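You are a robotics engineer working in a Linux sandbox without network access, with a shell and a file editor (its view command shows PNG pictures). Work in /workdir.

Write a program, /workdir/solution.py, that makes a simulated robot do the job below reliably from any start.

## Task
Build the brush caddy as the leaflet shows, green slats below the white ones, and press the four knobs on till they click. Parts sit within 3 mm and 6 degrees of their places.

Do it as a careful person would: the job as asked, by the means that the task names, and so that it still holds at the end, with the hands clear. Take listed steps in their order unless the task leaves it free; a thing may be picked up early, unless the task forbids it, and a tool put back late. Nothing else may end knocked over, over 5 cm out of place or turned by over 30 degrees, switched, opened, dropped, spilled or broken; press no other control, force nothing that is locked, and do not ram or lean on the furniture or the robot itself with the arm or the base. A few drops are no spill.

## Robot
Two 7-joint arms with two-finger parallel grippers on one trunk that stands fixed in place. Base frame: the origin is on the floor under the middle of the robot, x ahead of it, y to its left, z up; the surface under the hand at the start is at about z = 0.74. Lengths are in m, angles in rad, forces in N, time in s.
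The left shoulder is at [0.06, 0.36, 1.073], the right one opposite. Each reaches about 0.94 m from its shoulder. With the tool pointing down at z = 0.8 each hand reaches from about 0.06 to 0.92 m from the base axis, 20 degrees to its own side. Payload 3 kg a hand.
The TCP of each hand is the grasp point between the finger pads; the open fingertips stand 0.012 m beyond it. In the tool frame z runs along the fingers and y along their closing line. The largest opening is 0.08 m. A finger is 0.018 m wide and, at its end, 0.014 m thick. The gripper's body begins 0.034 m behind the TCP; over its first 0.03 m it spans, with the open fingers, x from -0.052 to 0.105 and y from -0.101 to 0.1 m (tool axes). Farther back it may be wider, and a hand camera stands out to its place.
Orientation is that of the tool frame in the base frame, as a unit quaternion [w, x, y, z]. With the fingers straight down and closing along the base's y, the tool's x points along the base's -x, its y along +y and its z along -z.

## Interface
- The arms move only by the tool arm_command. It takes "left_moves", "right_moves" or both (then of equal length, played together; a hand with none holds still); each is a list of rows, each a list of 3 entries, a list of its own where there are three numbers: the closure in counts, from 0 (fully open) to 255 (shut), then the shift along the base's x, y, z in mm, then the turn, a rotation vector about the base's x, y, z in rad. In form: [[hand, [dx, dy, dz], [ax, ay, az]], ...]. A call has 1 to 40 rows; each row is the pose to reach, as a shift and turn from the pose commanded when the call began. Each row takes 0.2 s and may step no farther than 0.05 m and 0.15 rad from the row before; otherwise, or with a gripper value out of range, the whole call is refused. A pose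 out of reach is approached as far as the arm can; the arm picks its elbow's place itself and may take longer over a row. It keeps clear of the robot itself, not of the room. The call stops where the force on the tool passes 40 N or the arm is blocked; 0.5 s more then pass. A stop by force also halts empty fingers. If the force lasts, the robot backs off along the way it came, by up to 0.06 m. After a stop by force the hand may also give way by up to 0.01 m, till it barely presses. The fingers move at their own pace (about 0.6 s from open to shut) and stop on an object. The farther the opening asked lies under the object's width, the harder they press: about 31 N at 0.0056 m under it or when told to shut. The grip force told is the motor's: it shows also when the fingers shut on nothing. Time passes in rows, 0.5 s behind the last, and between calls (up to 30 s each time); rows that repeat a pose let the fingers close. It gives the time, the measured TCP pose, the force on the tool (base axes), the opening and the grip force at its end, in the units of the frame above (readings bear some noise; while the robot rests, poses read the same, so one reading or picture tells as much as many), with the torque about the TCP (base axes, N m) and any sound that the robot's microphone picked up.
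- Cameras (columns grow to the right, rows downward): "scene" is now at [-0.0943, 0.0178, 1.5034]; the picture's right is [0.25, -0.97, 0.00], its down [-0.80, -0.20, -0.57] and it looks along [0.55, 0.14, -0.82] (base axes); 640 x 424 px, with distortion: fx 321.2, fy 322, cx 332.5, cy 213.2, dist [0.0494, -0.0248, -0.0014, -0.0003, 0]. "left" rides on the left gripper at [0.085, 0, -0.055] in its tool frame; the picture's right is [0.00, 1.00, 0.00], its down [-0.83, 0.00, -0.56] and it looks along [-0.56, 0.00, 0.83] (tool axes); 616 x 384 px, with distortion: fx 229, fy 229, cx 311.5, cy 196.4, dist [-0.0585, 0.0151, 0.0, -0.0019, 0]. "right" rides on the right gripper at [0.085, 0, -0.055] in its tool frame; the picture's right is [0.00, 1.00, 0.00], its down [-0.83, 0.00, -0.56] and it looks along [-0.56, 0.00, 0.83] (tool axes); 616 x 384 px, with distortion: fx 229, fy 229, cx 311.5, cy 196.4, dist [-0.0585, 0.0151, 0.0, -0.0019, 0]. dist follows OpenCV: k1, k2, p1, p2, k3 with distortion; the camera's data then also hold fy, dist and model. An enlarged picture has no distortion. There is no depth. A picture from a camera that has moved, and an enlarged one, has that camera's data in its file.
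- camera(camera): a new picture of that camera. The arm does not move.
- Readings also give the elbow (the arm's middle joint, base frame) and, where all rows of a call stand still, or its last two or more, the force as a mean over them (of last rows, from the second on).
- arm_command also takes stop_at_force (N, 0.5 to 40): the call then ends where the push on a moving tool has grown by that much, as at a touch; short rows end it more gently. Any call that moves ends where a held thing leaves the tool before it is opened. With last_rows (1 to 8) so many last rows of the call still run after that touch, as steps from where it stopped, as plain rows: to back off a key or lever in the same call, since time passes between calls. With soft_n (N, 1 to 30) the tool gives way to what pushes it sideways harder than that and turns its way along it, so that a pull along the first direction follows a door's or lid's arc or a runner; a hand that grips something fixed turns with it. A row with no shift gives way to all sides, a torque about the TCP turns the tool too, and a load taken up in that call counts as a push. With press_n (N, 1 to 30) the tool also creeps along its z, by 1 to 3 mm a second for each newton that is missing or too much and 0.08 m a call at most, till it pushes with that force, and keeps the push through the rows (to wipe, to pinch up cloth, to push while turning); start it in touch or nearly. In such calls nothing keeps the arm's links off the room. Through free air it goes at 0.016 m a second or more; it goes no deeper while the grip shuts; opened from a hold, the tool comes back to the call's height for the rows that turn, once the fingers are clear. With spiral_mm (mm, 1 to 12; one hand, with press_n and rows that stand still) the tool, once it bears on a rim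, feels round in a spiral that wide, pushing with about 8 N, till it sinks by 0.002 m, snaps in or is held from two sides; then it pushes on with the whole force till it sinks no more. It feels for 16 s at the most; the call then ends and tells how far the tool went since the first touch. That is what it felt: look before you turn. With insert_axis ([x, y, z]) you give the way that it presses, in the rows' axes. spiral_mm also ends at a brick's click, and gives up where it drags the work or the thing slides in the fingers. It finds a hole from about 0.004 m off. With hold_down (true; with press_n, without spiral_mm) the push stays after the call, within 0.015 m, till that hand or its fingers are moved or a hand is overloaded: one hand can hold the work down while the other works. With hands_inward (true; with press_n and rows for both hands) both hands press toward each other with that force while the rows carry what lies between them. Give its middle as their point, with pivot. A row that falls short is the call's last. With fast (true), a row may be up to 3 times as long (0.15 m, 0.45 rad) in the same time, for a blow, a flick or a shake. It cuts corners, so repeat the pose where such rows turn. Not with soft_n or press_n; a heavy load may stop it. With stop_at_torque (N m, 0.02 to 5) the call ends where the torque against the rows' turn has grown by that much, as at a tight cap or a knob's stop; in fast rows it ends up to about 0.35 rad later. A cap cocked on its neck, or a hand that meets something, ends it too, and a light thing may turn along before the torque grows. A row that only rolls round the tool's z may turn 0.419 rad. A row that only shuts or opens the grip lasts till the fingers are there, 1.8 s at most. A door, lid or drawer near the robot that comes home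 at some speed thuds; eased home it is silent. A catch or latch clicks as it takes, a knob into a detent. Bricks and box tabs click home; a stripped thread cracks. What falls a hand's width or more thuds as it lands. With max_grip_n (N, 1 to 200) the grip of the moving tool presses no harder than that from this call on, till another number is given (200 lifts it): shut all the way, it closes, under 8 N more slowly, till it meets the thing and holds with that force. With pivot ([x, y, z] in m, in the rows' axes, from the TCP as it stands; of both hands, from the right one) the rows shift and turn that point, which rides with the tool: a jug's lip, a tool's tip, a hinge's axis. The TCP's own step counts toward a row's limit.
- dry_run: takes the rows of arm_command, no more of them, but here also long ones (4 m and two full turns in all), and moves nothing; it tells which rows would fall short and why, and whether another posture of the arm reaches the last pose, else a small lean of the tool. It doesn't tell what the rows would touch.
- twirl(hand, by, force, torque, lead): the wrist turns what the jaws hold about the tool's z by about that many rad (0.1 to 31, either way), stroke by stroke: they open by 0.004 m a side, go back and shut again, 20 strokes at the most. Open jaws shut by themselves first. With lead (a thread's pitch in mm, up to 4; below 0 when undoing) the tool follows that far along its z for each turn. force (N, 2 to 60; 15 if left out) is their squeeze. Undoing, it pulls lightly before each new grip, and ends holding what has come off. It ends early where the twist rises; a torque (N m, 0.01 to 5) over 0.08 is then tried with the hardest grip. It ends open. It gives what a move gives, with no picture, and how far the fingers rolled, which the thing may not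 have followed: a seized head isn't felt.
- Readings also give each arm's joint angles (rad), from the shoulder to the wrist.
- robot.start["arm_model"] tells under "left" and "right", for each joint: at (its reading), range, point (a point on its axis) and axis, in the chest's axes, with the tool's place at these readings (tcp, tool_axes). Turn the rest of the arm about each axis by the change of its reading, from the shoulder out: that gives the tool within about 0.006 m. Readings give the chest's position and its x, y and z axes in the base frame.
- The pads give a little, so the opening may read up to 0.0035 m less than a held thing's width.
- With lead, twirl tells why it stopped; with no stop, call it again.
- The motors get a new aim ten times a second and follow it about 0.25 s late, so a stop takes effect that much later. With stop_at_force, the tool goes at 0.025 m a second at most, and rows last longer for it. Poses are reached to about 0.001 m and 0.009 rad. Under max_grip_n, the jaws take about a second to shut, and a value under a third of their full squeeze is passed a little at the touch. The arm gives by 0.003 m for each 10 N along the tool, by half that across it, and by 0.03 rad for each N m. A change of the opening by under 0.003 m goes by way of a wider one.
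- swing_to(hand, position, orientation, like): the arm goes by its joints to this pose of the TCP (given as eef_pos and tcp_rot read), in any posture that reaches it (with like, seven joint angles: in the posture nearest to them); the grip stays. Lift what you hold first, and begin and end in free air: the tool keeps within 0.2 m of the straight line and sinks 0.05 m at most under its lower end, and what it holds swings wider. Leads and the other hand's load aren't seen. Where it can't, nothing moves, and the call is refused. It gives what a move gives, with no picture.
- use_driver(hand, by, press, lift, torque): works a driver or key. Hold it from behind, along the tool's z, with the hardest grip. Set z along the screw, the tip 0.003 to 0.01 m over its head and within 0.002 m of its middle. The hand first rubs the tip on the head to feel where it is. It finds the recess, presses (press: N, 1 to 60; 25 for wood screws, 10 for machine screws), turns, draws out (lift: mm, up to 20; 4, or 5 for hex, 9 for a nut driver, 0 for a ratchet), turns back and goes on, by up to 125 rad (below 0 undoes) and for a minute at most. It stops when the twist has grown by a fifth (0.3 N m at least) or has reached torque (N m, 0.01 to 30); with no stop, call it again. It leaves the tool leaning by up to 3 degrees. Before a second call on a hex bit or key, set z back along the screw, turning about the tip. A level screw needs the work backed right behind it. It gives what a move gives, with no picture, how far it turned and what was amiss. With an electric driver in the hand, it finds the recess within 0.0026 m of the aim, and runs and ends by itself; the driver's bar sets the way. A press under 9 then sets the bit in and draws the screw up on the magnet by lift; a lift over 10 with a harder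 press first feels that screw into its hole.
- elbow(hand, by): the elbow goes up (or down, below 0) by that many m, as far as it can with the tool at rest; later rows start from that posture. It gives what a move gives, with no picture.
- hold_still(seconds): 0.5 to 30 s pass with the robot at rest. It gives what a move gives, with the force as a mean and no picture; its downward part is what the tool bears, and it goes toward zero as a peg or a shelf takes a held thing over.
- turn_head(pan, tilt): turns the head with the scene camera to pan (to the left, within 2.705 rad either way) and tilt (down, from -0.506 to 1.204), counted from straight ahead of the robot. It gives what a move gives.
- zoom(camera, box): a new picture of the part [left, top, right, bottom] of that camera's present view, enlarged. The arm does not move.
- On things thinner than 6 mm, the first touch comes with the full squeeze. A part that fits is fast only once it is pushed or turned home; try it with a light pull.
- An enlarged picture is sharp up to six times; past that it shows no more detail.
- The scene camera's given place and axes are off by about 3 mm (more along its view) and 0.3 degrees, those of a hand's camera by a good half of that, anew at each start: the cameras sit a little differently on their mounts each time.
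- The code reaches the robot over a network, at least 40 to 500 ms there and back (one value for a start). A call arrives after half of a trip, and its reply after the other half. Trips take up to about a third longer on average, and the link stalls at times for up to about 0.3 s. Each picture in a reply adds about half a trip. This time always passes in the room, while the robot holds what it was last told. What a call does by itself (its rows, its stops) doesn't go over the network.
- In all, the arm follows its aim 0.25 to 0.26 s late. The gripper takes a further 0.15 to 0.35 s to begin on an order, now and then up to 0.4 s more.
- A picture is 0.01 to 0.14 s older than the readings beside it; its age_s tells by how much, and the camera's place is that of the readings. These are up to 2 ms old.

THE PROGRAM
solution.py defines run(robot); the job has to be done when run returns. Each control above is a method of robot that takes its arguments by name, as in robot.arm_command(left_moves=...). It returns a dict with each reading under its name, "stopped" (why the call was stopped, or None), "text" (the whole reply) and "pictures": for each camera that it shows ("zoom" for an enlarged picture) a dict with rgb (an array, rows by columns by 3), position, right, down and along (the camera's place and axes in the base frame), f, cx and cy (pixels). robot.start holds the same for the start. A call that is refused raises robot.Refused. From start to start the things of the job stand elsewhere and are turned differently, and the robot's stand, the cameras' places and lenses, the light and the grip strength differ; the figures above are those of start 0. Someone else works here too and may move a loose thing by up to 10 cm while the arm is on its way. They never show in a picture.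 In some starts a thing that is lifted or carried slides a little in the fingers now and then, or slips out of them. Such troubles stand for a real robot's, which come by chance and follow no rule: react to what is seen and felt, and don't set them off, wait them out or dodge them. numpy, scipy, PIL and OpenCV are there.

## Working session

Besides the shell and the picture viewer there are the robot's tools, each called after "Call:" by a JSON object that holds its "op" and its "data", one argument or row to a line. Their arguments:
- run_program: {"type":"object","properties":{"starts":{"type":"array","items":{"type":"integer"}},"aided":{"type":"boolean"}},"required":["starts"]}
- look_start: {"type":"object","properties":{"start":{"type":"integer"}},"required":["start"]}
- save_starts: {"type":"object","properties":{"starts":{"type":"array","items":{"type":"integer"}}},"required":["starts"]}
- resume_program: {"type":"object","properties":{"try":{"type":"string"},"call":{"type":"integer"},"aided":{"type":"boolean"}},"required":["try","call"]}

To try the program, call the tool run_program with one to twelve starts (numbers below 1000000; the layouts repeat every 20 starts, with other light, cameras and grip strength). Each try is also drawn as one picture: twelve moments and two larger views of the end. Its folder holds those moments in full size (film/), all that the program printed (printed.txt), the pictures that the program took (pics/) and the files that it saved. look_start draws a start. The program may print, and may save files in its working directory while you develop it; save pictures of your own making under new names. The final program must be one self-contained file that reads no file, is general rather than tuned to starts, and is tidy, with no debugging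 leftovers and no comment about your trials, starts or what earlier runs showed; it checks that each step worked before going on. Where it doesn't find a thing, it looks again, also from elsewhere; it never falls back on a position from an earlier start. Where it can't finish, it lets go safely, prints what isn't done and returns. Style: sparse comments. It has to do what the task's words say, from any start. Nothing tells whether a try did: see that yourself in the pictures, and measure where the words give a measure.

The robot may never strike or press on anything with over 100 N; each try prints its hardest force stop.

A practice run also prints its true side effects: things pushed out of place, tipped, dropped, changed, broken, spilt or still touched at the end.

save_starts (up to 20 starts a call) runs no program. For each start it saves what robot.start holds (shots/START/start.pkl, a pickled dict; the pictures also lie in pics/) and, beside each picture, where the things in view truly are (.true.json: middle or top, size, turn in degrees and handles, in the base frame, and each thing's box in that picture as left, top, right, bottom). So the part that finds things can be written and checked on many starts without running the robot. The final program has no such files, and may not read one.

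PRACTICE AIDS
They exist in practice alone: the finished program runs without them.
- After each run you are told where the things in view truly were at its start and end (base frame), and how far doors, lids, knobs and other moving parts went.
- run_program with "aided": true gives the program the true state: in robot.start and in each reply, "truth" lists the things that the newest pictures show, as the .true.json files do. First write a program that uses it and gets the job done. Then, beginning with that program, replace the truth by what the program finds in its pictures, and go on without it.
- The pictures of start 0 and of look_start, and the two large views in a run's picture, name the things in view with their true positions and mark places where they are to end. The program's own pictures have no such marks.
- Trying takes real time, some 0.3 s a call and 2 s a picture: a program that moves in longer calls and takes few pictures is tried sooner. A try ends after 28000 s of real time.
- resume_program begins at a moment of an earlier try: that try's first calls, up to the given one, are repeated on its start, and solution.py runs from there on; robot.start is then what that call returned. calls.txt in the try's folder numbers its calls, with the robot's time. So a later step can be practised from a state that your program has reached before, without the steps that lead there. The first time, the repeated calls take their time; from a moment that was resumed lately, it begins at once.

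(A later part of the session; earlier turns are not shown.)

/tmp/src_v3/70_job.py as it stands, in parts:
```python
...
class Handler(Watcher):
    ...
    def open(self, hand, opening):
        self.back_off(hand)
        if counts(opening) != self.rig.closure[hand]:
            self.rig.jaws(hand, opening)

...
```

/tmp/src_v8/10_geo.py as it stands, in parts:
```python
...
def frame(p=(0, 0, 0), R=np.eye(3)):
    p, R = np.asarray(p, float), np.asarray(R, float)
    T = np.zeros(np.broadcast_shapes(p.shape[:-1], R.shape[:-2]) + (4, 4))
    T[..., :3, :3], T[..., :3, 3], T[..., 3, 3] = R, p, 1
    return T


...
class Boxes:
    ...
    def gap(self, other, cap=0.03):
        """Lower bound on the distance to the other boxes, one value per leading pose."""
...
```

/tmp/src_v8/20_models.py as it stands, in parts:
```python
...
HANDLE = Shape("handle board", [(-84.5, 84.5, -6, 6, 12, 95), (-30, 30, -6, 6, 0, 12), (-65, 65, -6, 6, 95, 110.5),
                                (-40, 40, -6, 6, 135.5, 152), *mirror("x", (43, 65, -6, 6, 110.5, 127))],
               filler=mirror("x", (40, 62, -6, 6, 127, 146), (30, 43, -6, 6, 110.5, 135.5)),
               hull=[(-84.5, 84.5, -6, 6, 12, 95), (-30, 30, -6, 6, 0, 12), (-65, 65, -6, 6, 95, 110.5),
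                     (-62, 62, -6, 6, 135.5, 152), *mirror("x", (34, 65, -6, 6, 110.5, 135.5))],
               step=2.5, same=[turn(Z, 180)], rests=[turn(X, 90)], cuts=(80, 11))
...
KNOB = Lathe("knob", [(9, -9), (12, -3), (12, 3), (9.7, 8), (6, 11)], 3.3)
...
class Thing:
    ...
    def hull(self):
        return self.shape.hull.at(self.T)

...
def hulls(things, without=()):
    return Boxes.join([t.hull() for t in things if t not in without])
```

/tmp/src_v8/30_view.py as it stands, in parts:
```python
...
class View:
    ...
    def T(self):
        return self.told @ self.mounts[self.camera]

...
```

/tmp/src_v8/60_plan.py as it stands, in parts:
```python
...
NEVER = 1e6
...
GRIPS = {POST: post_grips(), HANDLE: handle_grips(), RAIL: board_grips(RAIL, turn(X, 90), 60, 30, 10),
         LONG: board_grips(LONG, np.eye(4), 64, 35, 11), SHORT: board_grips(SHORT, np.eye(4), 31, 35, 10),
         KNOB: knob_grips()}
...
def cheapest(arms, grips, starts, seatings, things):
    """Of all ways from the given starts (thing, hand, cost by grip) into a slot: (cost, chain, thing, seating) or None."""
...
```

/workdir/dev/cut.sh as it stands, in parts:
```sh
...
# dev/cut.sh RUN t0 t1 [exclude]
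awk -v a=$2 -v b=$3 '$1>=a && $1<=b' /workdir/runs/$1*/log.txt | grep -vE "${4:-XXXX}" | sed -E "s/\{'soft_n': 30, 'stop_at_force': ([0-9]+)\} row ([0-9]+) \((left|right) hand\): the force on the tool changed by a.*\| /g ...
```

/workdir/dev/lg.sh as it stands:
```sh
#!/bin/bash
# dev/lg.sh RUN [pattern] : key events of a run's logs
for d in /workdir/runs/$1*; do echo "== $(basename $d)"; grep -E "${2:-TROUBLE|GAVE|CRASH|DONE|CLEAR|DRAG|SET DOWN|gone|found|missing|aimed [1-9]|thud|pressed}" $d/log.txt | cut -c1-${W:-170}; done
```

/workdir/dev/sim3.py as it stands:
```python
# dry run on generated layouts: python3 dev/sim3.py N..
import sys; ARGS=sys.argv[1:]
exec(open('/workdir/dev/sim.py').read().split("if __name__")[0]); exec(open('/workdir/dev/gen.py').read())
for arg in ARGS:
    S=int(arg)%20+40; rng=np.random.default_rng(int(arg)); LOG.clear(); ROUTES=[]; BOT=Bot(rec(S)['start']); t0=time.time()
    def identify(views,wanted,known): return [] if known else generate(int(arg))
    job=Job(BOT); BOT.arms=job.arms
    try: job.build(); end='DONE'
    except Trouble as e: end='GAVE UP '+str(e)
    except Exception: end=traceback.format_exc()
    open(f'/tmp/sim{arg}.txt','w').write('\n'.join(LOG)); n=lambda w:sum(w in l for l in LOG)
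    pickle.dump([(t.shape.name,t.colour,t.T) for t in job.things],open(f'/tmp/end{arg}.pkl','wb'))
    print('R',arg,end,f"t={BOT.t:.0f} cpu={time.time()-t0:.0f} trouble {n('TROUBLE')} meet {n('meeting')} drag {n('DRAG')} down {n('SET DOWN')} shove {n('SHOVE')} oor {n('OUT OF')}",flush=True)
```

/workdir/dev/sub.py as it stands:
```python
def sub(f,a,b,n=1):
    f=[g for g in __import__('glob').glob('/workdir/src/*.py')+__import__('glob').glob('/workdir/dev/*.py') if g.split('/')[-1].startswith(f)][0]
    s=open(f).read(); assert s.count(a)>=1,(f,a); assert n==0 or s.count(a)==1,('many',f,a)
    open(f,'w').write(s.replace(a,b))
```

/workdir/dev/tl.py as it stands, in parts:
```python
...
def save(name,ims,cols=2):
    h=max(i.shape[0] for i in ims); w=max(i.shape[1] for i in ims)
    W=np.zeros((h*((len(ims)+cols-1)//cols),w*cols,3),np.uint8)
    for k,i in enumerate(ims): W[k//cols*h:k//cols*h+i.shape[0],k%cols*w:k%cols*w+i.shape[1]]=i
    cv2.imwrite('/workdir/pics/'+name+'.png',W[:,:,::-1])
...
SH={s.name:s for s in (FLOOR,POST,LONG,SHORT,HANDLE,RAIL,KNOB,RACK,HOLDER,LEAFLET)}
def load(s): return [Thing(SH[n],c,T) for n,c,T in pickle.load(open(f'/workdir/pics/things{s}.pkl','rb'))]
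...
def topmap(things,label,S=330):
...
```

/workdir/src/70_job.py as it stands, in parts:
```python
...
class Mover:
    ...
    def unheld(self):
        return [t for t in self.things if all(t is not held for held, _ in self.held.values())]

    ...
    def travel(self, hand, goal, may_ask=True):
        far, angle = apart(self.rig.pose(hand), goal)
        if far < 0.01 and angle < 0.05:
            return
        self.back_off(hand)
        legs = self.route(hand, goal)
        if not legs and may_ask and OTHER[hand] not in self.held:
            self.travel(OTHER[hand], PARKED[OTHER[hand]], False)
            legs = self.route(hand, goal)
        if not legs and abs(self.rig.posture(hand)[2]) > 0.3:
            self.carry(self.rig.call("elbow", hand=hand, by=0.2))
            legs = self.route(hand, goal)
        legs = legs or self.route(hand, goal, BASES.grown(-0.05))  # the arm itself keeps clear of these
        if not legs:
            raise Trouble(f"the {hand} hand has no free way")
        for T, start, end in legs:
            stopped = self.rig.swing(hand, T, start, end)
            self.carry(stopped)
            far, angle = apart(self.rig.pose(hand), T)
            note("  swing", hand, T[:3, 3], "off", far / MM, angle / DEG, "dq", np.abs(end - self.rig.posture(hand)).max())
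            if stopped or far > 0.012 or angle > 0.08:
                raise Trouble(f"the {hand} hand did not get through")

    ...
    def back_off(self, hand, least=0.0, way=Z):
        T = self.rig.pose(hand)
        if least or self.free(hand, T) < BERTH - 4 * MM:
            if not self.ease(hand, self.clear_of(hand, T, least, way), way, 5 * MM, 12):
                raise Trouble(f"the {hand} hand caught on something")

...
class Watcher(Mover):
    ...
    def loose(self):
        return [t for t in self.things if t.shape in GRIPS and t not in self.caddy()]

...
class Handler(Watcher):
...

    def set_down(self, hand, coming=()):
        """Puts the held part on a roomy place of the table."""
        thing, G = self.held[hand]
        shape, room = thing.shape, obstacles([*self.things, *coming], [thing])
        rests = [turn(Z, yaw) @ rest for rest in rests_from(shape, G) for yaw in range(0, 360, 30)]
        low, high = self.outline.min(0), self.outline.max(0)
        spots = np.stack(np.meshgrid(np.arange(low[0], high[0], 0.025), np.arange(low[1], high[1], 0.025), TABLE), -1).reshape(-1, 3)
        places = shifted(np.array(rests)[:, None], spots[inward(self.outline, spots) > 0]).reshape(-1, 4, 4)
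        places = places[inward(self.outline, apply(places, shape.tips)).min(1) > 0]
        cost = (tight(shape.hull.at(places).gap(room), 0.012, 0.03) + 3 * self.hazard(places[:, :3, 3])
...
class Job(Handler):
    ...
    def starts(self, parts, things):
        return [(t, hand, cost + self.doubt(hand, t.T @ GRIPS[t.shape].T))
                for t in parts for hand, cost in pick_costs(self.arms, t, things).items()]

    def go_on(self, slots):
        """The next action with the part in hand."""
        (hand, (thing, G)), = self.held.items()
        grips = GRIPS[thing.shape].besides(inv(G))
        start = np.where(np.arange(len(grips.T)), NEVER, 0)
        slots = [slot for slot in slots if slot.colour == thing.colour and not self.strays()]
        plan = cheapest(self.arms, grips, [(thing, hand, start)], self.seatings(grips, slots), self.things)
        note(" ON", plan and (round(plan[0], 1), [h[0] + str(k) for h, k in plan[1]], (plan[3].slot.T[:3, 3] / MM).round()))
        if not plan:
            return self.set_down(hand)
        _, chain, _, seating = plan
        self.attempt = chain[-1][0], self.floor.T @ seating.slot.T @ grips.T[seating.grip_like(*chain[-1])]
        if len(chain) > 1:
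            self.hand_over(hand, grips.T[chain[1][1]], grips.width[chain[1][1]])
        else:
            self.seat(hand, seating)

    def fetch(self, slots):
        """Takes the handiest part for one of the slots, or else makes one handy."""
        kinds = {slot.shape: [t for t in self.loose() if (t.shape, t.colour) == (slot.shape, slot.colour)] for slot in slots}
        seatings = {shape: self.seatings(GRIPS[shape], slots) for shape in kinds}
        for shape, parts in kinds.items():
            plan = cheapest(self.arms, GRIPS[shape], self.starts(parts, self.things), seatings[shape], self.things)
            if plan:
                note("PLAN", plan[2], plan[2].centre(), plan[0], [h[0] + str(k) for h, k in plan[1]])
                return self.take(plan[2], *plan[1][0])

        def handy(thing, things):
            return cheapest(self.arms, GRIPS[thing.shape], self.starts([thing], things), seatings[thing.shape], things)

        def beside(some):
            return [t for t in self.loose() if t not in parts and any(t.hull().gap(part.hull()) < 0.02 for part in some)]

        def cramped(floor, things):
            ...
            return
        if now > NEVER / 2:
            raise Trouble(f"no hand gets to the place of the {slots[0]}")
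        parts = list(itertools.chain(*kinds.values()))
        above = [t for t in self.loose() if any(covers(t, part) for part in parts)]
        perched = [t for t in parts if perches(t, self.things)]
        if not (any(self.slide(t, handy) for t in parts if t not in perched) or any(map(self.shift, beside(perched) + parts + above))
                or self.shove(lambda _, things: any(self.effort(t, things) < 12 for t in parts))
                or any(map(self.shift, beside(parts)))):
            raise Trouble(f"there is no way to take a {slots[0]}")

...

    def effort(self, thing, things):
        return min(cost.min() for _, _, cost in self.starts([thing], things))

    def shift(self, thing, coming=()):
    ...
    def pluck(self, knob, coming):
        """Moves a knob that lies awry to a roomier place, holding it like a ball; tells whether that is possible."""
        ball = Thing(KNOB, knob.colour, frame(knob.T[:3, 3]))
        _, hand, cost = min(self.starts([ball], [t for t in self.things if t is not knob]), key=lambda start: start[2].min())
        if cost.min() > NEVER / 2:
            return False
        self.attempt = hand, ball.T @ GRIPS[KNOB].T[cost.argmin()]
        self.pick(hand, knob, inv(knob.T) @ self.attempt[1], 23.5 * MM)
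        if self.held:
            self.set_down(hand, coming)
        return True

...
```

Call:
{"op": "run_program", "data": {
  "starts": [158,144,153]
}}

```text
start 158: the program ran to its end; ended at 1689 s after 758 calls; force stops 0; side effects: none; picture: runs/028_start158/film.png
truly, at the start (base frame, m): caddy floor middle [0.678, 0.051, 0.799], turned -125.0 degrees; grooved post middle [0.519, -0.073, 0.782], turned 72.0 degrees; grooved post middle [0.653, -0.295, 0.782], turned -119.0 degrees; grooved post middle [0.49, -0.445, 0.782], turned 52.0 degrees; grooved post middle [0.892, -0.268, 0.782], turned 58.0 degrees; long slat middle [0.508, 0.332, 0.765], turned -95.0 degrees; long slat middle [0.599, 0.325, 0.765], turned -95.0 degrees; long slat middle [0.645, 0.321, 0.765], turned -95.0 degrees; long slat middle [0.431, 0.354, 0.746], turned -111.0 degrees; short slat middle [0.466, -0.271, 0.746], turned -74.0 degrees; short slat middle [0.354, -0.163, 0.746], turned -79.0 degrees; short slat middle [0.699, -0.231, 0.746], turned -2.0 degrees; short slat middle [0.57, -0.315, 0.746], turned 99.0 degrees; handle board middle [0.719, 0.301, 0.821], turned -99.0 degrees; top rail middle [0.461, 0.107, 0.746], turned 122.0 degrees; top rail middle [0.436, -0.048, 0.746], turned 2.0 degrees
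truly, at the end (base frame, m): caddy floor middle [0.652, 0.074, 0.799], turned -125.0 degrees; grooved post middle [0.552, 0.032, 0.794], turned -35.0 degrees; grooved post middle [0.646, -0.035, 0.794], turned 55.0 degrees; grooved post middle [0.658, 0.183, 0.794], turned -126.0 degrees; grooved post middle [0.752, 0.116, 0.794], turned 145.0 degrees; long slat middle [0.605, 0.108, 0.773], turned -125.0 degrees; long slat middle [0.699, 0.041, 0.773], turned 55.0 degrees; long slat middle [0.605, 0.107, 0.815], turned -125.0 degrees; long slat middle [0.699, 0.04, 0.815], turned 55.0 degrees; short slat middle [0.6, -0.001, 0.773], turned 145.0 degrees; short slat middle [0.705, 0.15, 0.773], turned 145.0 degrees; short slat middle [0.704, 0.149, 0.815], turned 145.0 degrees; short slat middle [0.598, -0.002, 0.815], turned -35.0 degrees; handle board middle [0.652, 0.074, 0.818], turned -125.0 degrees; top rail middle [0.599, -0.001, 0.843], turned -125.0 degrees; top rail middle [0.705, 0.15, 0.843], turned 54.0 degrees

start 144: the program ran to its end; ended at 1579 s after 733 calls; force stops 0; side effects: none; picture: runs/028_start144/film.png
truly, at the start (base frame, m): caddy floor middle [0.492, -0.029, 0.799], turned -120.0 degrees; grooved post middle [0.531, -0.234, 0.782], turned -15.0 degrees; grooved post middle [0.263, -0.335, 0.782], turned -86.0 degrees; grooved post middle [0.646, -0.368, 0.782], turned -115.0 degrees; grooved post middle [0.419, -0.465, 0.782], turned 124.0 degrees; long slat middle [0.357, 0.251, 0.765], turned -99.0 degrees; long slat middle [0.448, 0.237, 0.765], turned -99.0 degrees; long slat middle [0.222, 0.099, 0.746], turned 88.0 degrees; long slat middle [0.28, 0.248, 0.746], turned -80.0 degrees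; short slat middle [0.467, -0.371, 0.746], turned -132.0 degrees; short slat middle [0.632, -0.452, 0.746], turned 164.0 degrees; short slat middle [0.604, -0.27, 0.746], turned 137.0 degrees; short slat middle [0.246, -0.07, 0.746], turned -92.0 degrees; handle board middle [0.567, 0.216, 0.821], turned -95.0 degrees; top rail middle [0.336, -0.067, 0.746], turned -179.0 degrees; top rail middle [0.284, -0.126, 0.746], turned -3.0 degrees
truly, at the end (base frame, m): caddy floor middle [0.456, -0.005, 0.799], turned -116.0 degrees; grooved post middle [0.468, -0.113, 0.794], turned 68.0 degrees; grooved post middle [0.364, -0.062, 0.794], turned -26.0 degrees; grooved post middle [0.549, 0.052, 0.794], turned 154.0 degrees; grooved post middle [0.445, 0.103, 0.794], turned -116.0 degrees; long slat middle [0.508, -0.03, 0.773], turned 64.0 degrees; long slat middle [0.405, 0.021, 0.773], turned -116.0 degrees; long slat middle [0.508, -0.03, 0.815], turned 64.0 degrees; long slat middle [0.405, 0.021, 0.815], turned 64.0 degrees; short slat middle [0.416, -0.088, 0.773], turned -26.0 degrees; short slat middle [0.498, 0.078, 0.773], turned -26.0 degrees; short slat middle [0.416, -0.088, 0.815], turned 153.0 degrees; short slat middle [0.497, 0.077, 0.815], turned -27.0 degrees; handle board middle [0.456, -0.005, 0.818], turned -116.0 degrees; top rail middle [0.497, 0.078, 0.843], turned -116.0 degrees; top rail middle [0.415, -0.088, 0.843], turned 65.0 degrees

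start 153: the program ran to its end; ended at 1409 s after 767 calls; force stops 0; side effects: none; picture: runs/028_start153/film.png
truly, at the start (base frame, m): caddy floor middle [0.479, 0.152, 0.799], turned 11.0 degrees; grooved post middle [0.535, 0.009, 0.782], turned 134.0 degrees; grooved post middle [0.322, -0.262, 0.782], turned 130.0 degrees; grooved post middle [0.393, -0.283, 0.782], turned -87.0 degrees; grooved post middle [0.628, -0.3, 0.782], turned -69.0 degrees; long slat middle [0.397, 0.377, 0.765], turned -71.0 degrees; long slat middle [0.484, 0.407, 0.765], turned -71.0 degrees; long slat middle [0.528, 0.422, 0.765], turned -71.0 degrees; long slat middle [0.441, 0.392, 0.765], turned -71.0 degrees; short slat middle [0.356, -0.39, 0.746], turned -72.0 degrees; short slat middle [0.419, -0.2, 0.746], turned -165.0 degrees; short slat middle [0.275, 0.06, 0.746], turned -91.0 degrees; short slat middle [0.648, -0.033, 0.746], turned 64.0 degrees; handle board middle [0.653, 0.247, 0.821], turned -91.0 degrees; top rail middle [0.314, 0.301, 0.746], turned 173.0 degrees; top rail middle [0.325, 0.008, 0.746], turned 0.0 degrees
truly, at the end (base frame, m): caddy floor middle [0.477, 0.187, 0.799], turned 11.0 degrees; grooved post middle [0.578, 0.147, 0.794], turned 101.0 degrees; grooved post middle [0.555, 0.262, 0.794], turned -169.0 degrees; grooved post middle [0.375, 0.226, 0.794], turned -79.0 degrees; grooved post middle [0.397, 0.112, 0.794], turned 12.0 degrees; long slat middle [0.464, 0.244, 0.773], turned 11.0 degrees; long slat middle [0.488, 0.13, 0.773], turned 11.0 degrees; long slat middle [0.488, 0.13, 0.815], turned 11.0 degrees; long slat middle [0.464, 0.244, 0.815], turned 11.0 degrees; short slat middle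 [0.567, 0.206, 0.773], turned -79.0 degrees; short slat middle [0.386, 0.168, 0.773], turned -79.0 degrees; short slat middle [0.567, 0.204, 0.815], turned 101.0 degrees; short slat middle [0.387, 0.169, 0.815], turned -79.0 degrees; handle board middle [0.477, 0.187, 0.818], turned -169.0 degrees; top rail middle [0.567, 0.205, 0.843], turned 10.0 degrees; top rail middle [0.386, 0.169, 0.843], turned 11.0 degrees
Taking stock because the knob is not where it was.
```

```bash
cd /workdir; ls runs/028_start144; W=170 dev/lg.sh 028 'TROUBLE|GAVE|CRASH|DONE|SHIFT|SHOVE|UNDO|adopted|SET DOWN|  found'; grep -c snap runs/028*/replies.txt; grep -E 'PLAN post| ON' runs/028_start158/log.txt | sed -n 7,16p | cut -c1-140; cat /tmp/gc.txt | grep -c DONE; grep -v DONE /tmp/gc.txt
```

```text
calls.txt
film
film.png
log.txt
pics
printed.txt
replies.txt
shots.pkl
solution.py
== 028_start144
  286.9 c132 p34 SHOVE post left [0.   0.02 0.  ]
  320.0 c146 p36 SHOVED 4 d[18.8  8.3 -0. ] r[ 0.  -0.  -1.7]
  601.7 c266 p61 SHOVE post left [0.02 0.01 0.  ]
  625.6 c278 p63 SHOVED 8 d[28.4  4.2 -0. ] r[ 0.  -0.   3.7]
 1054.1 c475 p104 SHOVE white long slat left [-0.02  0.01  0.  ]
 1082.0 c489 p106 SHOVED 12 d[28.4 23.7 -0. ] r[ 0.  -0.   4.2]
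 1402.2 c645 p137 SHOVE top rail left [-0.03 -0.01  0.  ]
 1437.5 c659 p139 SHOVED 17 d[ 6.8 40.7 -0. ] r[ 0.  -0.   2.9]
 1574.5 c732 p154 DONE
== 028_start153
  100.8 c52 p16   found [] rack [0.46 0.4  0.75] [0. 0. 1.] 0.55;
  248.9 c129 p33 SHOVE post left [0.   0.02 0.  ]
  273.9 c142 p35 SHOVED 4 d[ 1.4  8.7 -0. ] r[ 0.  -0.   5.4]
  511.7 c268 p61 SHOVE post right [0.   0.02 0.  ]
  538.8 c281 p63 SHOVED 8 d[ 1.5 18.5 -0. ] r[ 0.  -0.  10.7]
  538.8 c281 p63 SHOVE post right [-0.01  0.02  0.  ]
  563.9 c291 p65 SHOVE post right [-0.02  0.    0.  ]
  583.6 c301 p67 SHOVE post right [-0.02  0.    0.  ]
  841.1 c446 p98 SHOVE white long slat right [ 0.03 -0.01  0.  ]
  863.4 c458 p100 SHOVED 12 d[-3.2 17.7 -0. ] r[ 0.  -0.  -1.3]
 1128.6 c599 p128 TROUBLE the knob is not where it was 
 1181.5 c634 p139   found [array([ 0.64, -0.4 ,  0.75])] knob [ 0.61 -0.45  0.75] [-0. -0.  1.] 0.83;
 1239.0 c668 p147 SHOVE top rail left [0.   0.02 0.  ]
 1267.4 c681 p149 SHOVED 17 d[-0.7 33.8 -0. ] r[ 0.  -0.  -0.4]
 1404.3 c764 p164 DONE
== 028_start158
  300.5 c133 p33 SHOVE post left [-0.03  0.01  0.  ]
  333.5 c147 p35 SHOVED 4 d[ 0.4 22.2  0. ] r[ 0.  -0.  -4.4]
  703.0 c306 p70 SHOVE post left [0.01 0.02 0.  ]
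  732.4 c318 p72 SHOVED 8 d[15.1 28.4  0. ] r[ 0.  -0.  -1.9]
 1126.3 c494 p109 SHOVE white long slat left [-0.01 -0.02  0.  ]
 1158.0 c507 p111 SHOVED 12 d[-4.2 25.9  0. ] r[ 0.  -0.  -2.1]
 1488.1 c661 p142 SHOVE top rail left [-0.01  0.02  0.  ]
 1519.6 c674 p144 SHOVED 17 d[ 6.5 37.5  0. ] r[ 0.  -0.  -0.1]
 1682.3 c756 p159 DONE
runs/028_start144/replies.txt:4
runs/028_start153/replies.txt:4
runs/028_start158/replies.txt:4
  242.3 c108 p28 PLAN post [ 0.49 -0.45  0.78] 1.91 ['r3']
  262.8 c117 p30  ON (1.1, ['r0'], array([92., 58., 54.]))
  333.5 c147 p35 PLAN post [ 0.89 -0.27  0.78] 36.46 ['r5', 'l72']
  348.3 c153 p36 PLAN post [ 0.89 -0.27  0.78] 36.38 ['r0', 'l66']
  361.2 c159 p38  ON (34.9, ['r0', 'l68'], array([ 92., -58.,  54.]))
  401.3 c175 p42  ON (10.7, ['l0', 'r17'], array([ 92., -58.,  54.]))
  428.8 c190 p46  ON (0.4, ['r0'], array([ 92., -58.,  54.]))
  445.9 c197 p48  ON (1.0, ['r0'], array([ 92., -58.,  54.]))
  512.3 c222 p53  ON (0.1, ['l0'], array([  0., -58.,  33.]))
  570.4 c249 p58  ON (0.3, ['l0'], array([ 0., 58., 33.]))
50
```

```bash
cd /workdir; export OMP_NUM_THREADS=1; (python3 dev/sim.py $(seq 40 59) > /tmp/a.txt 2>&1; python3 dev/sim2.py $(seq 2000 2011) > /tmp/c.txt 2>&1) & while pgrep -f sim3.py >/dev/null; do sleep 5; done; python3 dev/sim2.py $(seq 2012 2031) > /tmp/b.txt 2>&1; wait; grep -c DONE /tmp/gc.txt /tmp/a.txt /tmp/b.txt /tmp/c.txt; grep -hv DONE /tmp/gc.txt /tmp/a.txt /tmp/b.txt /tmp/c.txt; grep -E 'SHOVE' /tmp/sim[45][0-9].txt; grep -h CRAMPED /tmp/sim[45][0-9].txt | awk '{print $3}' | sort -n | tail -4
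```

```text
Still running in the background as job /tmp/bash_jobs.1000/9b302e6b96f8 (pid 3706).
```

```bash
sleep 500; grep -c DONE /tmp/gc.txt /tmp/a.txt /tmp/b.txt /tmp/c.txt; grep -hv DONE /tmp/gc.txt /tmp/a.txt /tmp/b.txt /tmp/c.txt; ps aux | grep 'sim[23]*.py' | cut -c1-150
```

```text
/tmp/gc.txt:59
/tmp/a.txt:20
/tmp/b.txt:5
/tmp/c.txt:0
Taking stock because there is no way to take a white long slat.
Taking stock because there is no way to take a white long slat.
Taking stock because there is no way to take a white long slat.
Taking stock because there is no way to take a white long slat.
Taking stock because there is no way to take a white long slat.
Taking stock because there is no way to take a white long slat.
R 1119 GAVE UP there is no way to take a white long slat t=1003 cpu=99 trouble 7 meet 6 drag 15 down 0 shove 0 oor 0
Taking stock because moved.
Taking stock because the white short slat slipped out of the right hand.
Taking stock because the knob slipped out of the right hand.
Taking stock because the knob slipped out of the right hand.
Taking stock because the knob slipped out of the right hand.
2012 GAVE UP the work does not get on t=2338 cpu=167 inject 5 trouble 5 meet 7 drag 2 down 20 shove 0 oor 0
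Taking stock because the post slipped out of the right hand.
Taking stock because the white short slat slipped out of the left hand.
Taking stock because the handle board slipped out of the left hand.
Taking stock because the top rail slipped out of the right hand.
Taking stock because the knob slipped out of the right hand.
Taking stock because the knob slipped out of the right hand.
Taking stock because the white long slat slipped out of the left hand.
Taking stock because the white short slat slipped out of the right hand.
Taking stock because the handle board slipped out of the left hand.
Taking stock because the knob slipped out of the left hand.
Taking stock because the knob slipped out of the right hand.
Taking stock because moved.
Taking stock because moved.
Taking stock because the knob slipped out of the right hand.
Taking stock because there is no way to take a knob.
Taking stock because there is no way to take a knob.
Taking stock because there is no way to take a knob.
Taking stock because there is no way to take a knob.
Taking stock because there is no way to take a knob.
2015 GAVE UP there is no way to take a knob t=1483 cpu=105 inject 3 trouble 9 meet 5 drag 2 down 0 shove 0 oor 0
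Taking stock because the post slipped out of the right hand.
Taking stock because the knob slipped out of the right hand.
Taking stock because the knob slipped out of the right hand.
Taking stock because the knob slipped out of the right hand.
Taking stock because moved.
Taking stock because the knob slipped out of the right hand.
Taking stock because the knob slipped out of the right hand.
Taking stock because moved.
Taking stock because the knob slipped out of the right hand.
Taking stock because the green long slat slipped out of the left hand.
Taking stock because the green long slat slipped out of the left hand.
Taking stock because moved.
Taking stock because the knob slipped out of the right hand.
Taking stock because the knob slipped out of the left hand.
Taking stock because moved.
Taking stock because the knob slipped out of the right hand.
Taking stock because the knob slipped out of the right hand.
```

```bash
cd /workdir; export OMP_NUM_THREADS=1; cat /tmp/c.txt | tail -3; grep -E 'INJECT|found|PLAN|ON|DRAG|SHIFT|SET DOWN|TROUBLE|SHOVE|CRAMP' /tmp/sim2012.txt | cut -c1-150 | tail -92 | head -24; echo; grep -E 'INJECT|found|PLAN|ON|DRAG|SHIFT|SET DOWN|TROUBLE|SHOVE|CRAMP' /tmp/sim2015.txt | cut -c1-150 | tail -34 | head -18; echo;  grep -E 'INJECT|found|PLAN|ON|DRAG|SHIFT|SET DOWN|TROUBLE|SHOVE|CRAMP' /tmp/sim1119.txt | cut -c1-150 | tail -40 | head -12;  grep -E 'DRAG|SHIFT' /tmp/sim1119.txt | head -3; cat > /tmp/m.py <<'EOF'
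exec(open('/workdir/dev/tl.py').read())
ims=[]
for s in sys.argv[1:]:
    end=[Thing(SH[n],c,T) for n,c,T in pickle.load(open(f'/tmp/end{s}.pkl','rb'))]
    ims.append(topmap(end,s,480))
save('lay',ims,3)
EOF
python3 /tmp/m.py 2012 2015 1119
```

```text
 1280.0   found knob [ 0.6  -0.2   0.75] [-0.45  0.    0.89]
 1299.6 PLAN knob [ 0.6  -0.2   0.75] 2.34 ['r3']
 1314.9  ON (np.float64(1.8), ['r0'], array([-92.,  58., 118.]))
 1337.9 PLAN knob [ 0.57 -0.29  0.75] 2.78 ['r91']
 1354.0  ON (np.float64(1.2), ['r0'], array([ 92.,  58., 118.]))
 1354.0 INJECT knob
 1355.0 TROUBLE the knob slipped out of the right hand 
 1393.3   found knob [ 0.58 -0.33  0.75] [-1.  0.  0.]
 1413.2 PLAN knob [ 0.56 -0.36  0.75] 2.78 ['r236']
 1430.1  ON (np.float64(1.2), ['r0'], array([ 92.,  58., 118.]))
 1452.1 PLAN knob [ 0.58 -0.33  0.75] 10.92 ['r7']
 1467.9  ON (np.float64(1.0), ['r0'], array([ 92., -58., 118.]))
 1492.9 CRAMPED 2.46
 1492.9 SHIFT knob [ 0.75 -0.29  0.75] 5.81
 1513.5  ON None
 1513.5 SET DOWN knob [ 0.73 -0.29  0.75]
 1544.1 CRAMPED 2.46
 1544.1 SHIFT knob [ 0.73 -0.29  0.75] 5.77
 1559.1  ON None
 1559.1 SET DOWN knob [ 0.73 -0.29  0.75]
 1585.9 CRAMPED 2.46
 1585.9 SHIFT knob [ 0.73 -0.29  0.75] 5.77
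 1600.9  ON None
 1600.9 SET DOWN knob [ 0.73 -0.29  0.75]

  984.8   found top rail [ 0.42 -0.21  0.75] [0. 0. 1.]
  984.8 PLAN top rail [ 0.42 -0.21  0.75] 1.88 ['r412']
  999.4  ON (np.float64(0.0), ['r0'], array([-92.,   0., 103.]))
 1024.7 PLAN top rail [0.37 0.02 0.75] 1.44 ['l629']
 1045.1  ON (np.float64(0.0), ['l0'], array([ 92.,   0., 103.]))
 1073.5 PLAN knob [ 0.52 -0.38  0.75] 3.43 ['r149']
 1091.5  ON (np.float64(1.8), ['r0'], array([ 92., -58., 118.]))
 1116.7 PLAN knob [ 0.37 -0.11  0.75] 2.78 ['l4']
 1139.6  ON (np.float64(1.2), ['l0'], array([ 92.,  58., 118.]))
 1161.7 PLAN knob [0.44 0.19 0.75] 3.30 ['r583']
 1188.1  ON (np.float64(1.3), ['r0'], array([-92.,  58., 118.]))
 1209.0 PLAN knob [ 0.6  -0.03  0.75] 4.94 ['r378']
 1233.6  ON (np.float64(1.1), ['r0'], array([-92., -58., 118.]))
 1233.6 INJECT knob
 1234.6 TROUBLE the knob slipped out of the right hand 
 1273.8   found knob [ 0.57 -0.02  0.75] [-1.  0.  0.]
 1291.8 CRAMPED 2.34
 1291.8 SHIFT knob [ 0.57 -0.02  0.75] 1000000.00

  648.4  ON (np.float64(7.8), ['r0', 'l145'], array([92.,  0., 75.]))
  675.8  ON (np.float64(0.0), ['l0'], array([-92.,   0.,  75.]))
  703.7 PLAN white short slat [ 0.61 -0.23  0.75] 8.35 ['r252', 'l143']
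  724.0  ON (np.float64(7.8), ['r0', 'l145'], array([92.,  0., 75.]))
  749.7  ON (np.float64(0.0), ['l0'], array([92.,  0., 75.]))
  776.0 CRAMPED 0.00
  776.0 DRAG white long slat [0.47 0.34 0.77] None
  776.0 SHIFT white long slat [0.47 0.34 0.77] 1000000.00
  776.0 DRAG white long slat [0.47 0.34 0.77] None
  776.0 TROUBLE there is no way to take a white long slat 
  815.0 CRAMPED 0.00
  815.0 DRAG white long slat [0.47 0.34 0.77] None
   81.1 SHIFT white long slat [0.47 0.34 0.77] 1000000.00
   81.1 DRAG white long slat [0.47 0.34 0.77] None
  776.0 DRAG white long slat [0.47 0.34 0.77] None
```

View /workdir/pics/lay.png

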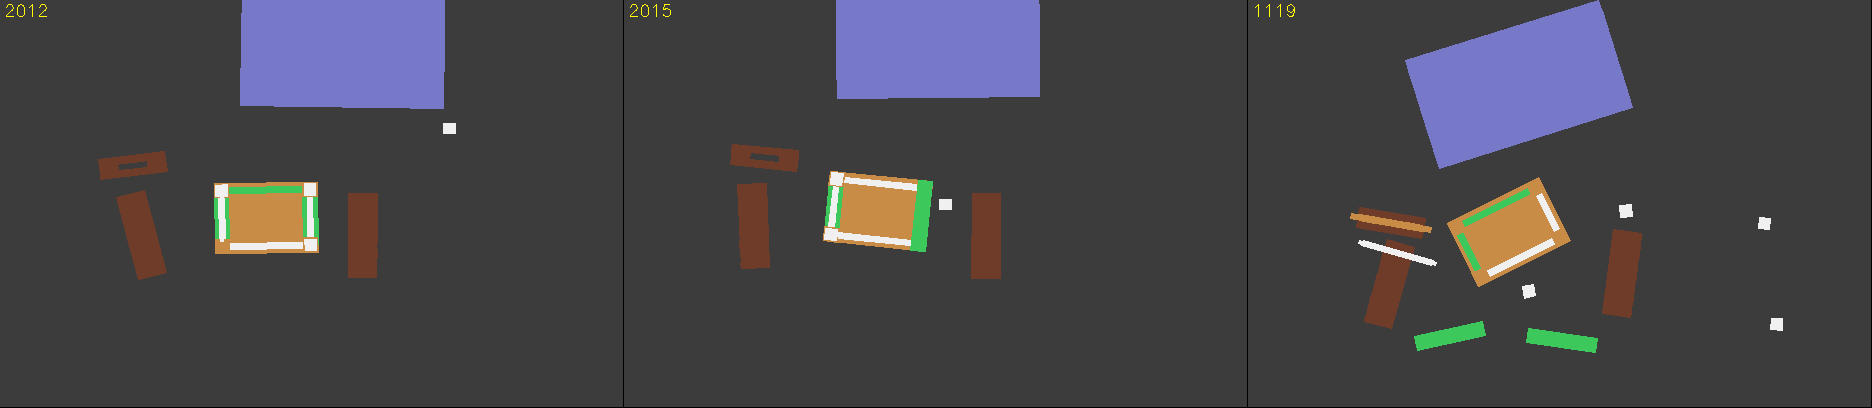

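```bash
cd /workdir; pkill -f sim2.py; grep -hE 'TROUBLE' runs/0{19,2[0-8]}*/log.txt | sed -E 's/.*TROUBLE //; s/(left|right) hand/X hand/' | sort | uniq -c | sort -rn | head -40; grep -lE 'handle board slipped' runs/*/log.txt; cat dev/x_drop.py; cat /tmp/b.txt | grep -v Taking | cut -c1-150
```

```text
     15 the X hand has no free way
      9 the post slipped out of the X hand 
      8 the white long slat is not where it was
      8 the post slipped out of the X hand
      8 the knob slipped out of the X hand 
      7 there is no way to take a knob 
      7 there is no place to put the knob down
      7 the knob is not where it was
      7 the green short slat does not go in 
      6 there is no way to take a post
      6 there is no way to take a knob
      6 the white long slat slipped out of the X hand 
      6 the knob lies in the caddy out of reach 
      6 the green long slat slipped out of the X hand 
      6 the X hand did not get through 
      5 the green short slat slipped out of the X hand 
      5 the green short slat slipped out of the X hand
      4 the white short slat slipped out of the X hand 
      4 the white short slat slipped out of the X hand
      4 the white short slat is not where it was 
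      4 the top rail slipped out of the X hand 
      4 left tilted 
      3 the knob slipped out of the X hand
      3 the grip on the handle board failed
      3 the green long slat slipped out of the X hand
      2 the white long slat slipped out of the X hand
      2 the knob is not where it was 
      2 the handle board slipped out of the X hand 
      2 the handle board slipped out of the X hand
      2 the green long slat is not where it was 
      1 there is no way to take a white long slat
      1 there is no way to take a top rail 
      1 the white short slat is not where it was
      1 the white long slat did not slide as it should
      1 the top rail slipped out of the X hand
      1 the post did not settle in its place 
      1 the knob does not show in the X hand 
      1 the knob does not go in 
      1 the handle board is not where it was 
      1 the grip on the knob failed 
runs/020_start109/log.txt
runs/022_start122/log.txt
runs/022_start128/log.txt
# practice only: lets go of parts in mid-swing to exercise the recovery
_plain, _plan, _dice = Rig.swing, {}, []
_ODDS = lambda thing: 0.4 if thing.shape is KNOB else 0.2
def _dropping(self, hand, T, begin, posture, *more):
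    job = _J[0]
    if not _dice:
        _dice.append(np.random.default_rng(int(abs(self.robot.start["pictures"]["left"]["position"][0]) * 1e6) + int(self.robot.start["pictures"]["left"]["rgb"].sum())))
    if hand in job.held and not any(getattr(_J, "x", [])):
        thing, rng = job.held[hand][0], _dice[0]
        if id(thing) not in _plan:
            _plan[id(thing)] = [thing, rng.integers(0, 3) if rng.random() < _ODDS(thing) and not hasattr(thing, "again") and len(job.caddy()) not in _plan else -1]
        _plan[id(thing)][1] -= 1
        if _plan[id(thing)][1] == -1:
            _plan[len(job.caddy())] = 1
            q = self.posture(hand); n = int((0.8 + 1.6 * np.abs(posture - q).max()) / 0.2) + 1
            u = np.arange(1, n + 1) / n; u = (3 * u ** 2 - 2 * u ** 3)[:, None]
            path, start = self.arms[hand].forward(q + u * (posture - q))[0], self.pose(hand)
            cut = rng.integers(0, n - 1); path = path[:cut + 4]
            rows = [[255 if k < cut else counts(self.width(hand) + 0.012), ((P - start)[:3, 3] / MM).tolist(), rotvec(P[:3, :3] @ start[:3, :3].T).tolist()] for k, P in enumerate(path)]
            self.call("arm_command", **{f"{hand}_moves": rows}, fast=True)
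            self.jaws(hand, 0)
            note("INJECT", thing, (self.pose(hand) @ job.held[hand][1])[:3, 3], "hazard", job.hazard(self.pose(hand)[:3, 3]), cut, n)
            return "the held thing left the tool"
    return _plain(self, hand, T, begin, posture, *more)
Rig.swing = _dropping
2012 GAVE UP the work does not get on t=2338 cpu=167 inject 5 trouble 5 meet 7 drag 2 down 20 shove 0 oor 0
2013 DONE t=1567 cpu=101 inject 6 trouble 6 meet 8 drag 1 down 0 shove 0 oor 0
2014 DONE t=1553 cpu=102 inject 5 trouble 5 meet 9 drag 1 down 0 shove 0 oor 0
2015 GAVE UP there is no way to take a knob t=1483 cpu=105 inject 3 trouble 9 meet 5 drag 2 down 0 shove 0 oor 0
2016 DONE t=1589 cpu=120 inject 4 trouble 4 meet 9 drag 1 down 1 shove 0 oor 0
2017 DONE t=1565 cpu=134 inject 5 trouble 5 meet 9 drag 1 down 0 shove 0 oor 0
2018 DONE t=1890 cpu=182 inject 8 trouble 8 meet 13 drag 0 down 0 shove 0 oor 0
```

```bash
cd /workdir; export OMP_NUM_THREADS=1; cat > /tmp/p.py <<'EOF'
exec(open('/workdir/dev/sub.py').read())
sub('70','''    def set_down(self, hand, coming=()):
        """Puts the held part on a roomy place of the table."""''','''    def set_down(self, hand, coming=(), good=lambda T: True):
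        """Puts the held part on a roomy place of the table, if possible on one that is good."""''')
sub('70','''        self.back_off(hand)
        for k in order[np.argsort(cost)[:min(10, (cost < NEVER / 2).sum())]]:
''','''        order = order[np.argsort(cost)[:(cost < NEVER / 2).sum()]]
        self.back_off(hand)
        for k in itertools.chain((k for k in order[::25] if good(places[k])), order[:10]):
''')
sub('70','''        if not plan:
            return self.set_down(hand)
''','''        if not plan:
            seatings = self.seatings(GRIPS[thing.shape], slots)
            return self.set_down(hand, good=lambda T: seatings and self.plan([Thing(thing.shape, thing.colour, T)], self.unheld(), seatings))
''')
sub('70','''    def go_on(self, slots):''','''    def plan(self, parts, things, seatings):
        return cheapest(self.arms, seatings[0].grips, self.starts(parts, things), seatings, things)

    def go_on(self, slots):''')
sub('70','''            plan = cheapest(self.arms, GRIPS[shape], self.starts(parts, self.things), seatings[shape], self.things)
            if plan:
''','''            if plan := self.plan(parts, self.things, seatings[shape]):
''')
sub('70','''            return cheapest(self.arms, GRIPS[thing.shape], self.starts([thing], things), seatings[thing.shape], things)
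''','''            return self.plan([thing], things, seatings[thing.shape])
''')
sub('70','''            return [t for t in self.loose() if t not in parts and any(t.hull().gap(part.hull()) < 0.02 for part in some)]
''','''            return [t for t in self.loose() if t not in parts and t.hull().gap(hulls(some), 0.07) < (0.06 if t.shape is HANDLE else 0.02)]
''')
sub('70','''    def effort(self, thing, things):
        return min(cost.min() for _, _, cost in self.starts([thing], things))
''','''    def lifting(self, thing, things):
        """The thing as it is to be gripped, a knob counting as a ball, with the better hand and its cost by grip."""
        taken = Thing(KNOB, thing.colour, frame(thing.T[:3, 3])) if thing.shape is KNOB else thing
        return min(self.starts([taken], [t for t in things if t is not thing]), key=lambda start: start[2].min())

    def effort(self, thing, things):
        return self.lifting(thing, things)[2].min()
''')
sub('70','''        ball = Thing(KNOB, knob.colour, frame(knob.T[:3, 3]))
        _, hand, cost = min(self.starts([ball], [t for t in self.things if t is not knob]), key=lambda start: start[2].min())
''','''        ball, hand, cost = self.lifting(knob, self.things)
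''')
EOF
python3 /tmp/p.py; grep -n "class Boxes" -A75 src/10_geo.py
```

```text
76:class Boxes:
77-    """Oriented boxes: frames (..., n, 4, 4) and half sizes (n, 3)."""
78-
79-    def __init__(self, frames, half):
80-        self.frames, self.half = frames, half
81-
82-    @staticmethod
83-    def spans(*spans):
84-        s = np.array(spans, float).reshape(-1, 3, 2) * MM
85-        return Boxes(frame(s.mean(2)), np.abs(s[..., 1] - s[..., 0]) / 2)
86-
87-    @staticmethod
88-    def join(many):
89-        many = [Boxes.spans(), *many]
90-        return Boxes(np.concatenate([b.frames for b in many]), np.concatenate([b.half for b in many]))
91-
92-    def at(self, T):
93-        return Boxes(T[..., None, :, :] @ self.frames, self.half)
94-
95-    def grown(self, by):
96-        return Boxes(self.frames, self.half + by)
97-
98-    def corners(self):
99-        return apply(self.frames, CORNERS * self.half[:, None])
100-
101-    def lowest(self):
102-        return (self.frames[..., 2, 3] - (np.abs(self.frames[..., 2, :3]) * self.half).sum(-1)).min(-1)
103-
104-    def local(self, P):
105-        return (P - self.frames[:, None, :3, 3]) @ self.frames[:, :3, :3]
106-
107-    def contain(self, P):
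108-        return (np.abs(self.local(P)) < self.half[:, None]).all(2).any(0)
109-
110-    def distance(self, P):
111-        out = np.maximum(np.abs(self.local(P)) - self.half[:, None], 0)
112-        return np.linalg.norm(out, axis=2).min(0, initial=1.0)
113-
114-    def hide(self, P, eye, beyond=False):
115-        """Which points have a box between them and the eye, or else behind them."""
116-        if not len(P):
117-            return np.zeros(0, bool)
118-        middle = P.mean(0)
119-        ray = eye - middle
120-        centre = self.frames[:, :3, 3] - middle
121-        along = np.clip(centre @ ray / (ray @ ray), 0, 1)
122-        near = np.linalg.norm(centre - along[:, None] * ray, axis=1) < (
123-            np.linalg.norm(self.half, axis=1) + np.linalg.norm(P - middle, axis=1).max())
124-        some = self if beyond else Boxes(self.frames[near], self.half[near])
125-        a = some.local(P)
126-        d = (some.local(eye[None]) - a) * (-1 if beyond else 1)
127-        d = np.where(np.abs(d) < 1e-9, 1e-9, d)
128-        t0, t1 = (-some.half[:, None] - a) / d, (some.half[:, None] - a) / d
129-        enter, leave = np.minimum(t0, t1).max(2), np.maximum(t0, t1).min(2)
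130-        return ((enter < leave) & (leave > 0) & (enter < 1)).any(0)
131-
132-    def gap(self, other, cap=0.03):
133-        """Lower bound on the distance to the other boxes, one value per leading pose."""
134-        lead = self.frames.shape[:-3]
135-        A, B = self.frames.reshape(-1, len(self.half), 4, 4), other.frames
136-        if len(A) > 500:
137-            return np.concatenate([Boxes(A[k:k + 500], self.half).gap(other, cap) for k in range(0, len(A), 500)]).reshape(lead)
138-        reach_a = (np.abs(A[..., :3, :3]) @ self.half[:, :, None])[..., 0]
139-        reach_b = (np.abs(B[:, :3, :3]) @ other.half[:, :, None])[..., 0] + cap
140-        close = True
141-        for k in range(3):
142-            close = close & (np.abs(A[:, :, None, k, 3] - B[:, k, 3]) < reach_a[:, :, None, k] + reach_b[:, k])
143-        n, i, j = np.nonzero(close)
144-        Ra = A[n, i, :3, :3]
145-        C = np.swapaxes(Ra, 1, 2) @ B[j, :3, :3]
146-        t = np.einsum("nij,ni->nj", Ra, B[j, :3, 3] - A[n, i, :3, 3])
147-        a, b, M = self.half[i], other.half[j], np.abs(C)
148-        sep = np.maximum((np.abs(t) - a - np.einsum("nij,nj->ni", M, b)).max(1),
149-                         (np.abs(np.einsum("nij,ni->nj", C, t)) - b - np.einsum("nij,ni->nj", M, a)).max(1))
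150-        for u, v in itertools.product(range(3), repeat=2):
151-            u1, u2, v1, v2 = (u + 1) % 3, (u + 2) % 3, (v + 1) % 3, (v + 2) % 3
```

```bash
cd /workdir; export OMP_NUM_THREADS=1; cat > /tmp/p.py <<'EOF'
exec(open('/workdir/dev/sub.py').read())
sub('70','''        def beside(some):
            return [t for t in self.loose() if t not in parts and t.hull().gap(hulls(some), 0.07) < (0.06 if t.shape is HANDLE else 0.02)]
''','''        def beside(some, within=0.02):
            return [t for t in self.loose() if t not in parts and t.hull().gap(hulls(some), 0.1) < within]
''')
sub('70','''                or any(map(self.shift, beside(parts)))):''','''                or any(map(self.shift, beside(parts) + [t for t in beside(parts, 0.06) if t.shape is HANDLE]))):''')
EOF
python3 /tmp/p.py; sed -i 's/^def note(\*a): LOG.append(\(.*\))$/def note(*a):\n    LOG.append(\1)\n    if time.time()-t0>500: raise KeyError("cpu")/' dev/sim.py; sed -n 4,8p dev/sim.py; (python3 dev/sim2.py 2012 2015; python3 dev/sim3.py 1119) | grep -v Taking & python3 dev/sim2.py 2000 | grep -v Taking | tail -3; wait;  grep -E 'INJECT|found|PLAN|ON|DRAG|SHIFT|SET DOWN|TROUBLE|SHOVE|CRAMP' /tmp/sim2000.txt | cut -c1-150 | tail -22
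```

```text
LOG=[]
def note(*a):
    LOG.append(f"{BOT.t:7.1f} "+' '.join(f'{x:.2f}' if isinstance(x,float) else str(x) for x in a))
    if time.time()-t0>500: raise KeyError("cpu")
class Bot:
2000 DONE t=1701 cpu=133 inject 6 trouble 6 meet 9 drag 5 down 0 shove 0 oor 0
2012 GAVE UP the work does not get on t=2382 cpu=219 inject 5 trouble 5 meet 7 drag 2 down 20 shove 0 oor 0
2015 DONE t=1451 cpu=83 inject 3 trouble 3 meet 6 drag 2 down 1 shove 1 oor 0
R 1119 DONE t=1165 cpu=64 trouble 0 meet 6 drag 3 down 1 shove 0 oor 0
 1235.5 DRAG top rail [0.28 0.38 0.75] (np.float64(13.722586202542255), [('left', array([0.29, 0.38])), ('left', array([0.29, 0.38]))])
 1273.3 PLAN top rail [0.29 0.38 0.75] 17.93 ['r642']
 1297.0  ON (np.float64(1.3), ['r0'], array([ 92.,   0., 103.]))
 1323.2 PLAN knob [0.54 0.02 0.75] 2.41 ['r467']
 1340.1  ON (np.float64(1.3), ['r0'], array([ 92., -58., 118.]))
 1360.5 PLAN knob [ 0.31 -0.16  0.75] 2.94 ['l207']
 1383.0  ON (np.float64(1.7), ['l0'], array([-92., -58., 118.]))
 1405.1 PLAN knob [ 0.39 -0.3   0.75] 4.75 ['r553']
 1427.7  ON (np.float64(2.0), ['r0'], array([ 92.,  58., 118.]))
 1427.7 INJECT knob
 1428.7 TROUBLE the knob slipped out of the right hand 
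 1468.8   found knob [ 0.42 -0.34  0.75] [-1.  0.  0.]
 1487.3 PLAN knob [ 0.23 -0.08  0.75] 4.49 ['l179']
 1507.7  ON (np.float64(1.1), ['l0'], array([ 92.,  58., 118.]))
 1507.7 INJECT knob
 1508.7 TROUBLE the knob slipped out of the left hand 
 1551.0   found knob [ 0.24 -0.07  0.75] [-0.  0. -1.]
 1575.2 PLAN knob [ 0.42 -0.34  0.75] 14.86 ['r7']
 1597.4  ON (np.float64(1.8), ['r0'], array([ 92.,  58., 118.]))
 1621.6 PLAN knob [ 0.24 -0.07  0.75] 23.42 ['l18', 'r178']
 1644.3  ON (np.float64(14.7), ['l0', 'r185'], array([-92.,  58., 118.]))
 1674.5  ON (np.float64(2.6), ['r0'], array([-92.,  58., 118.]))
```

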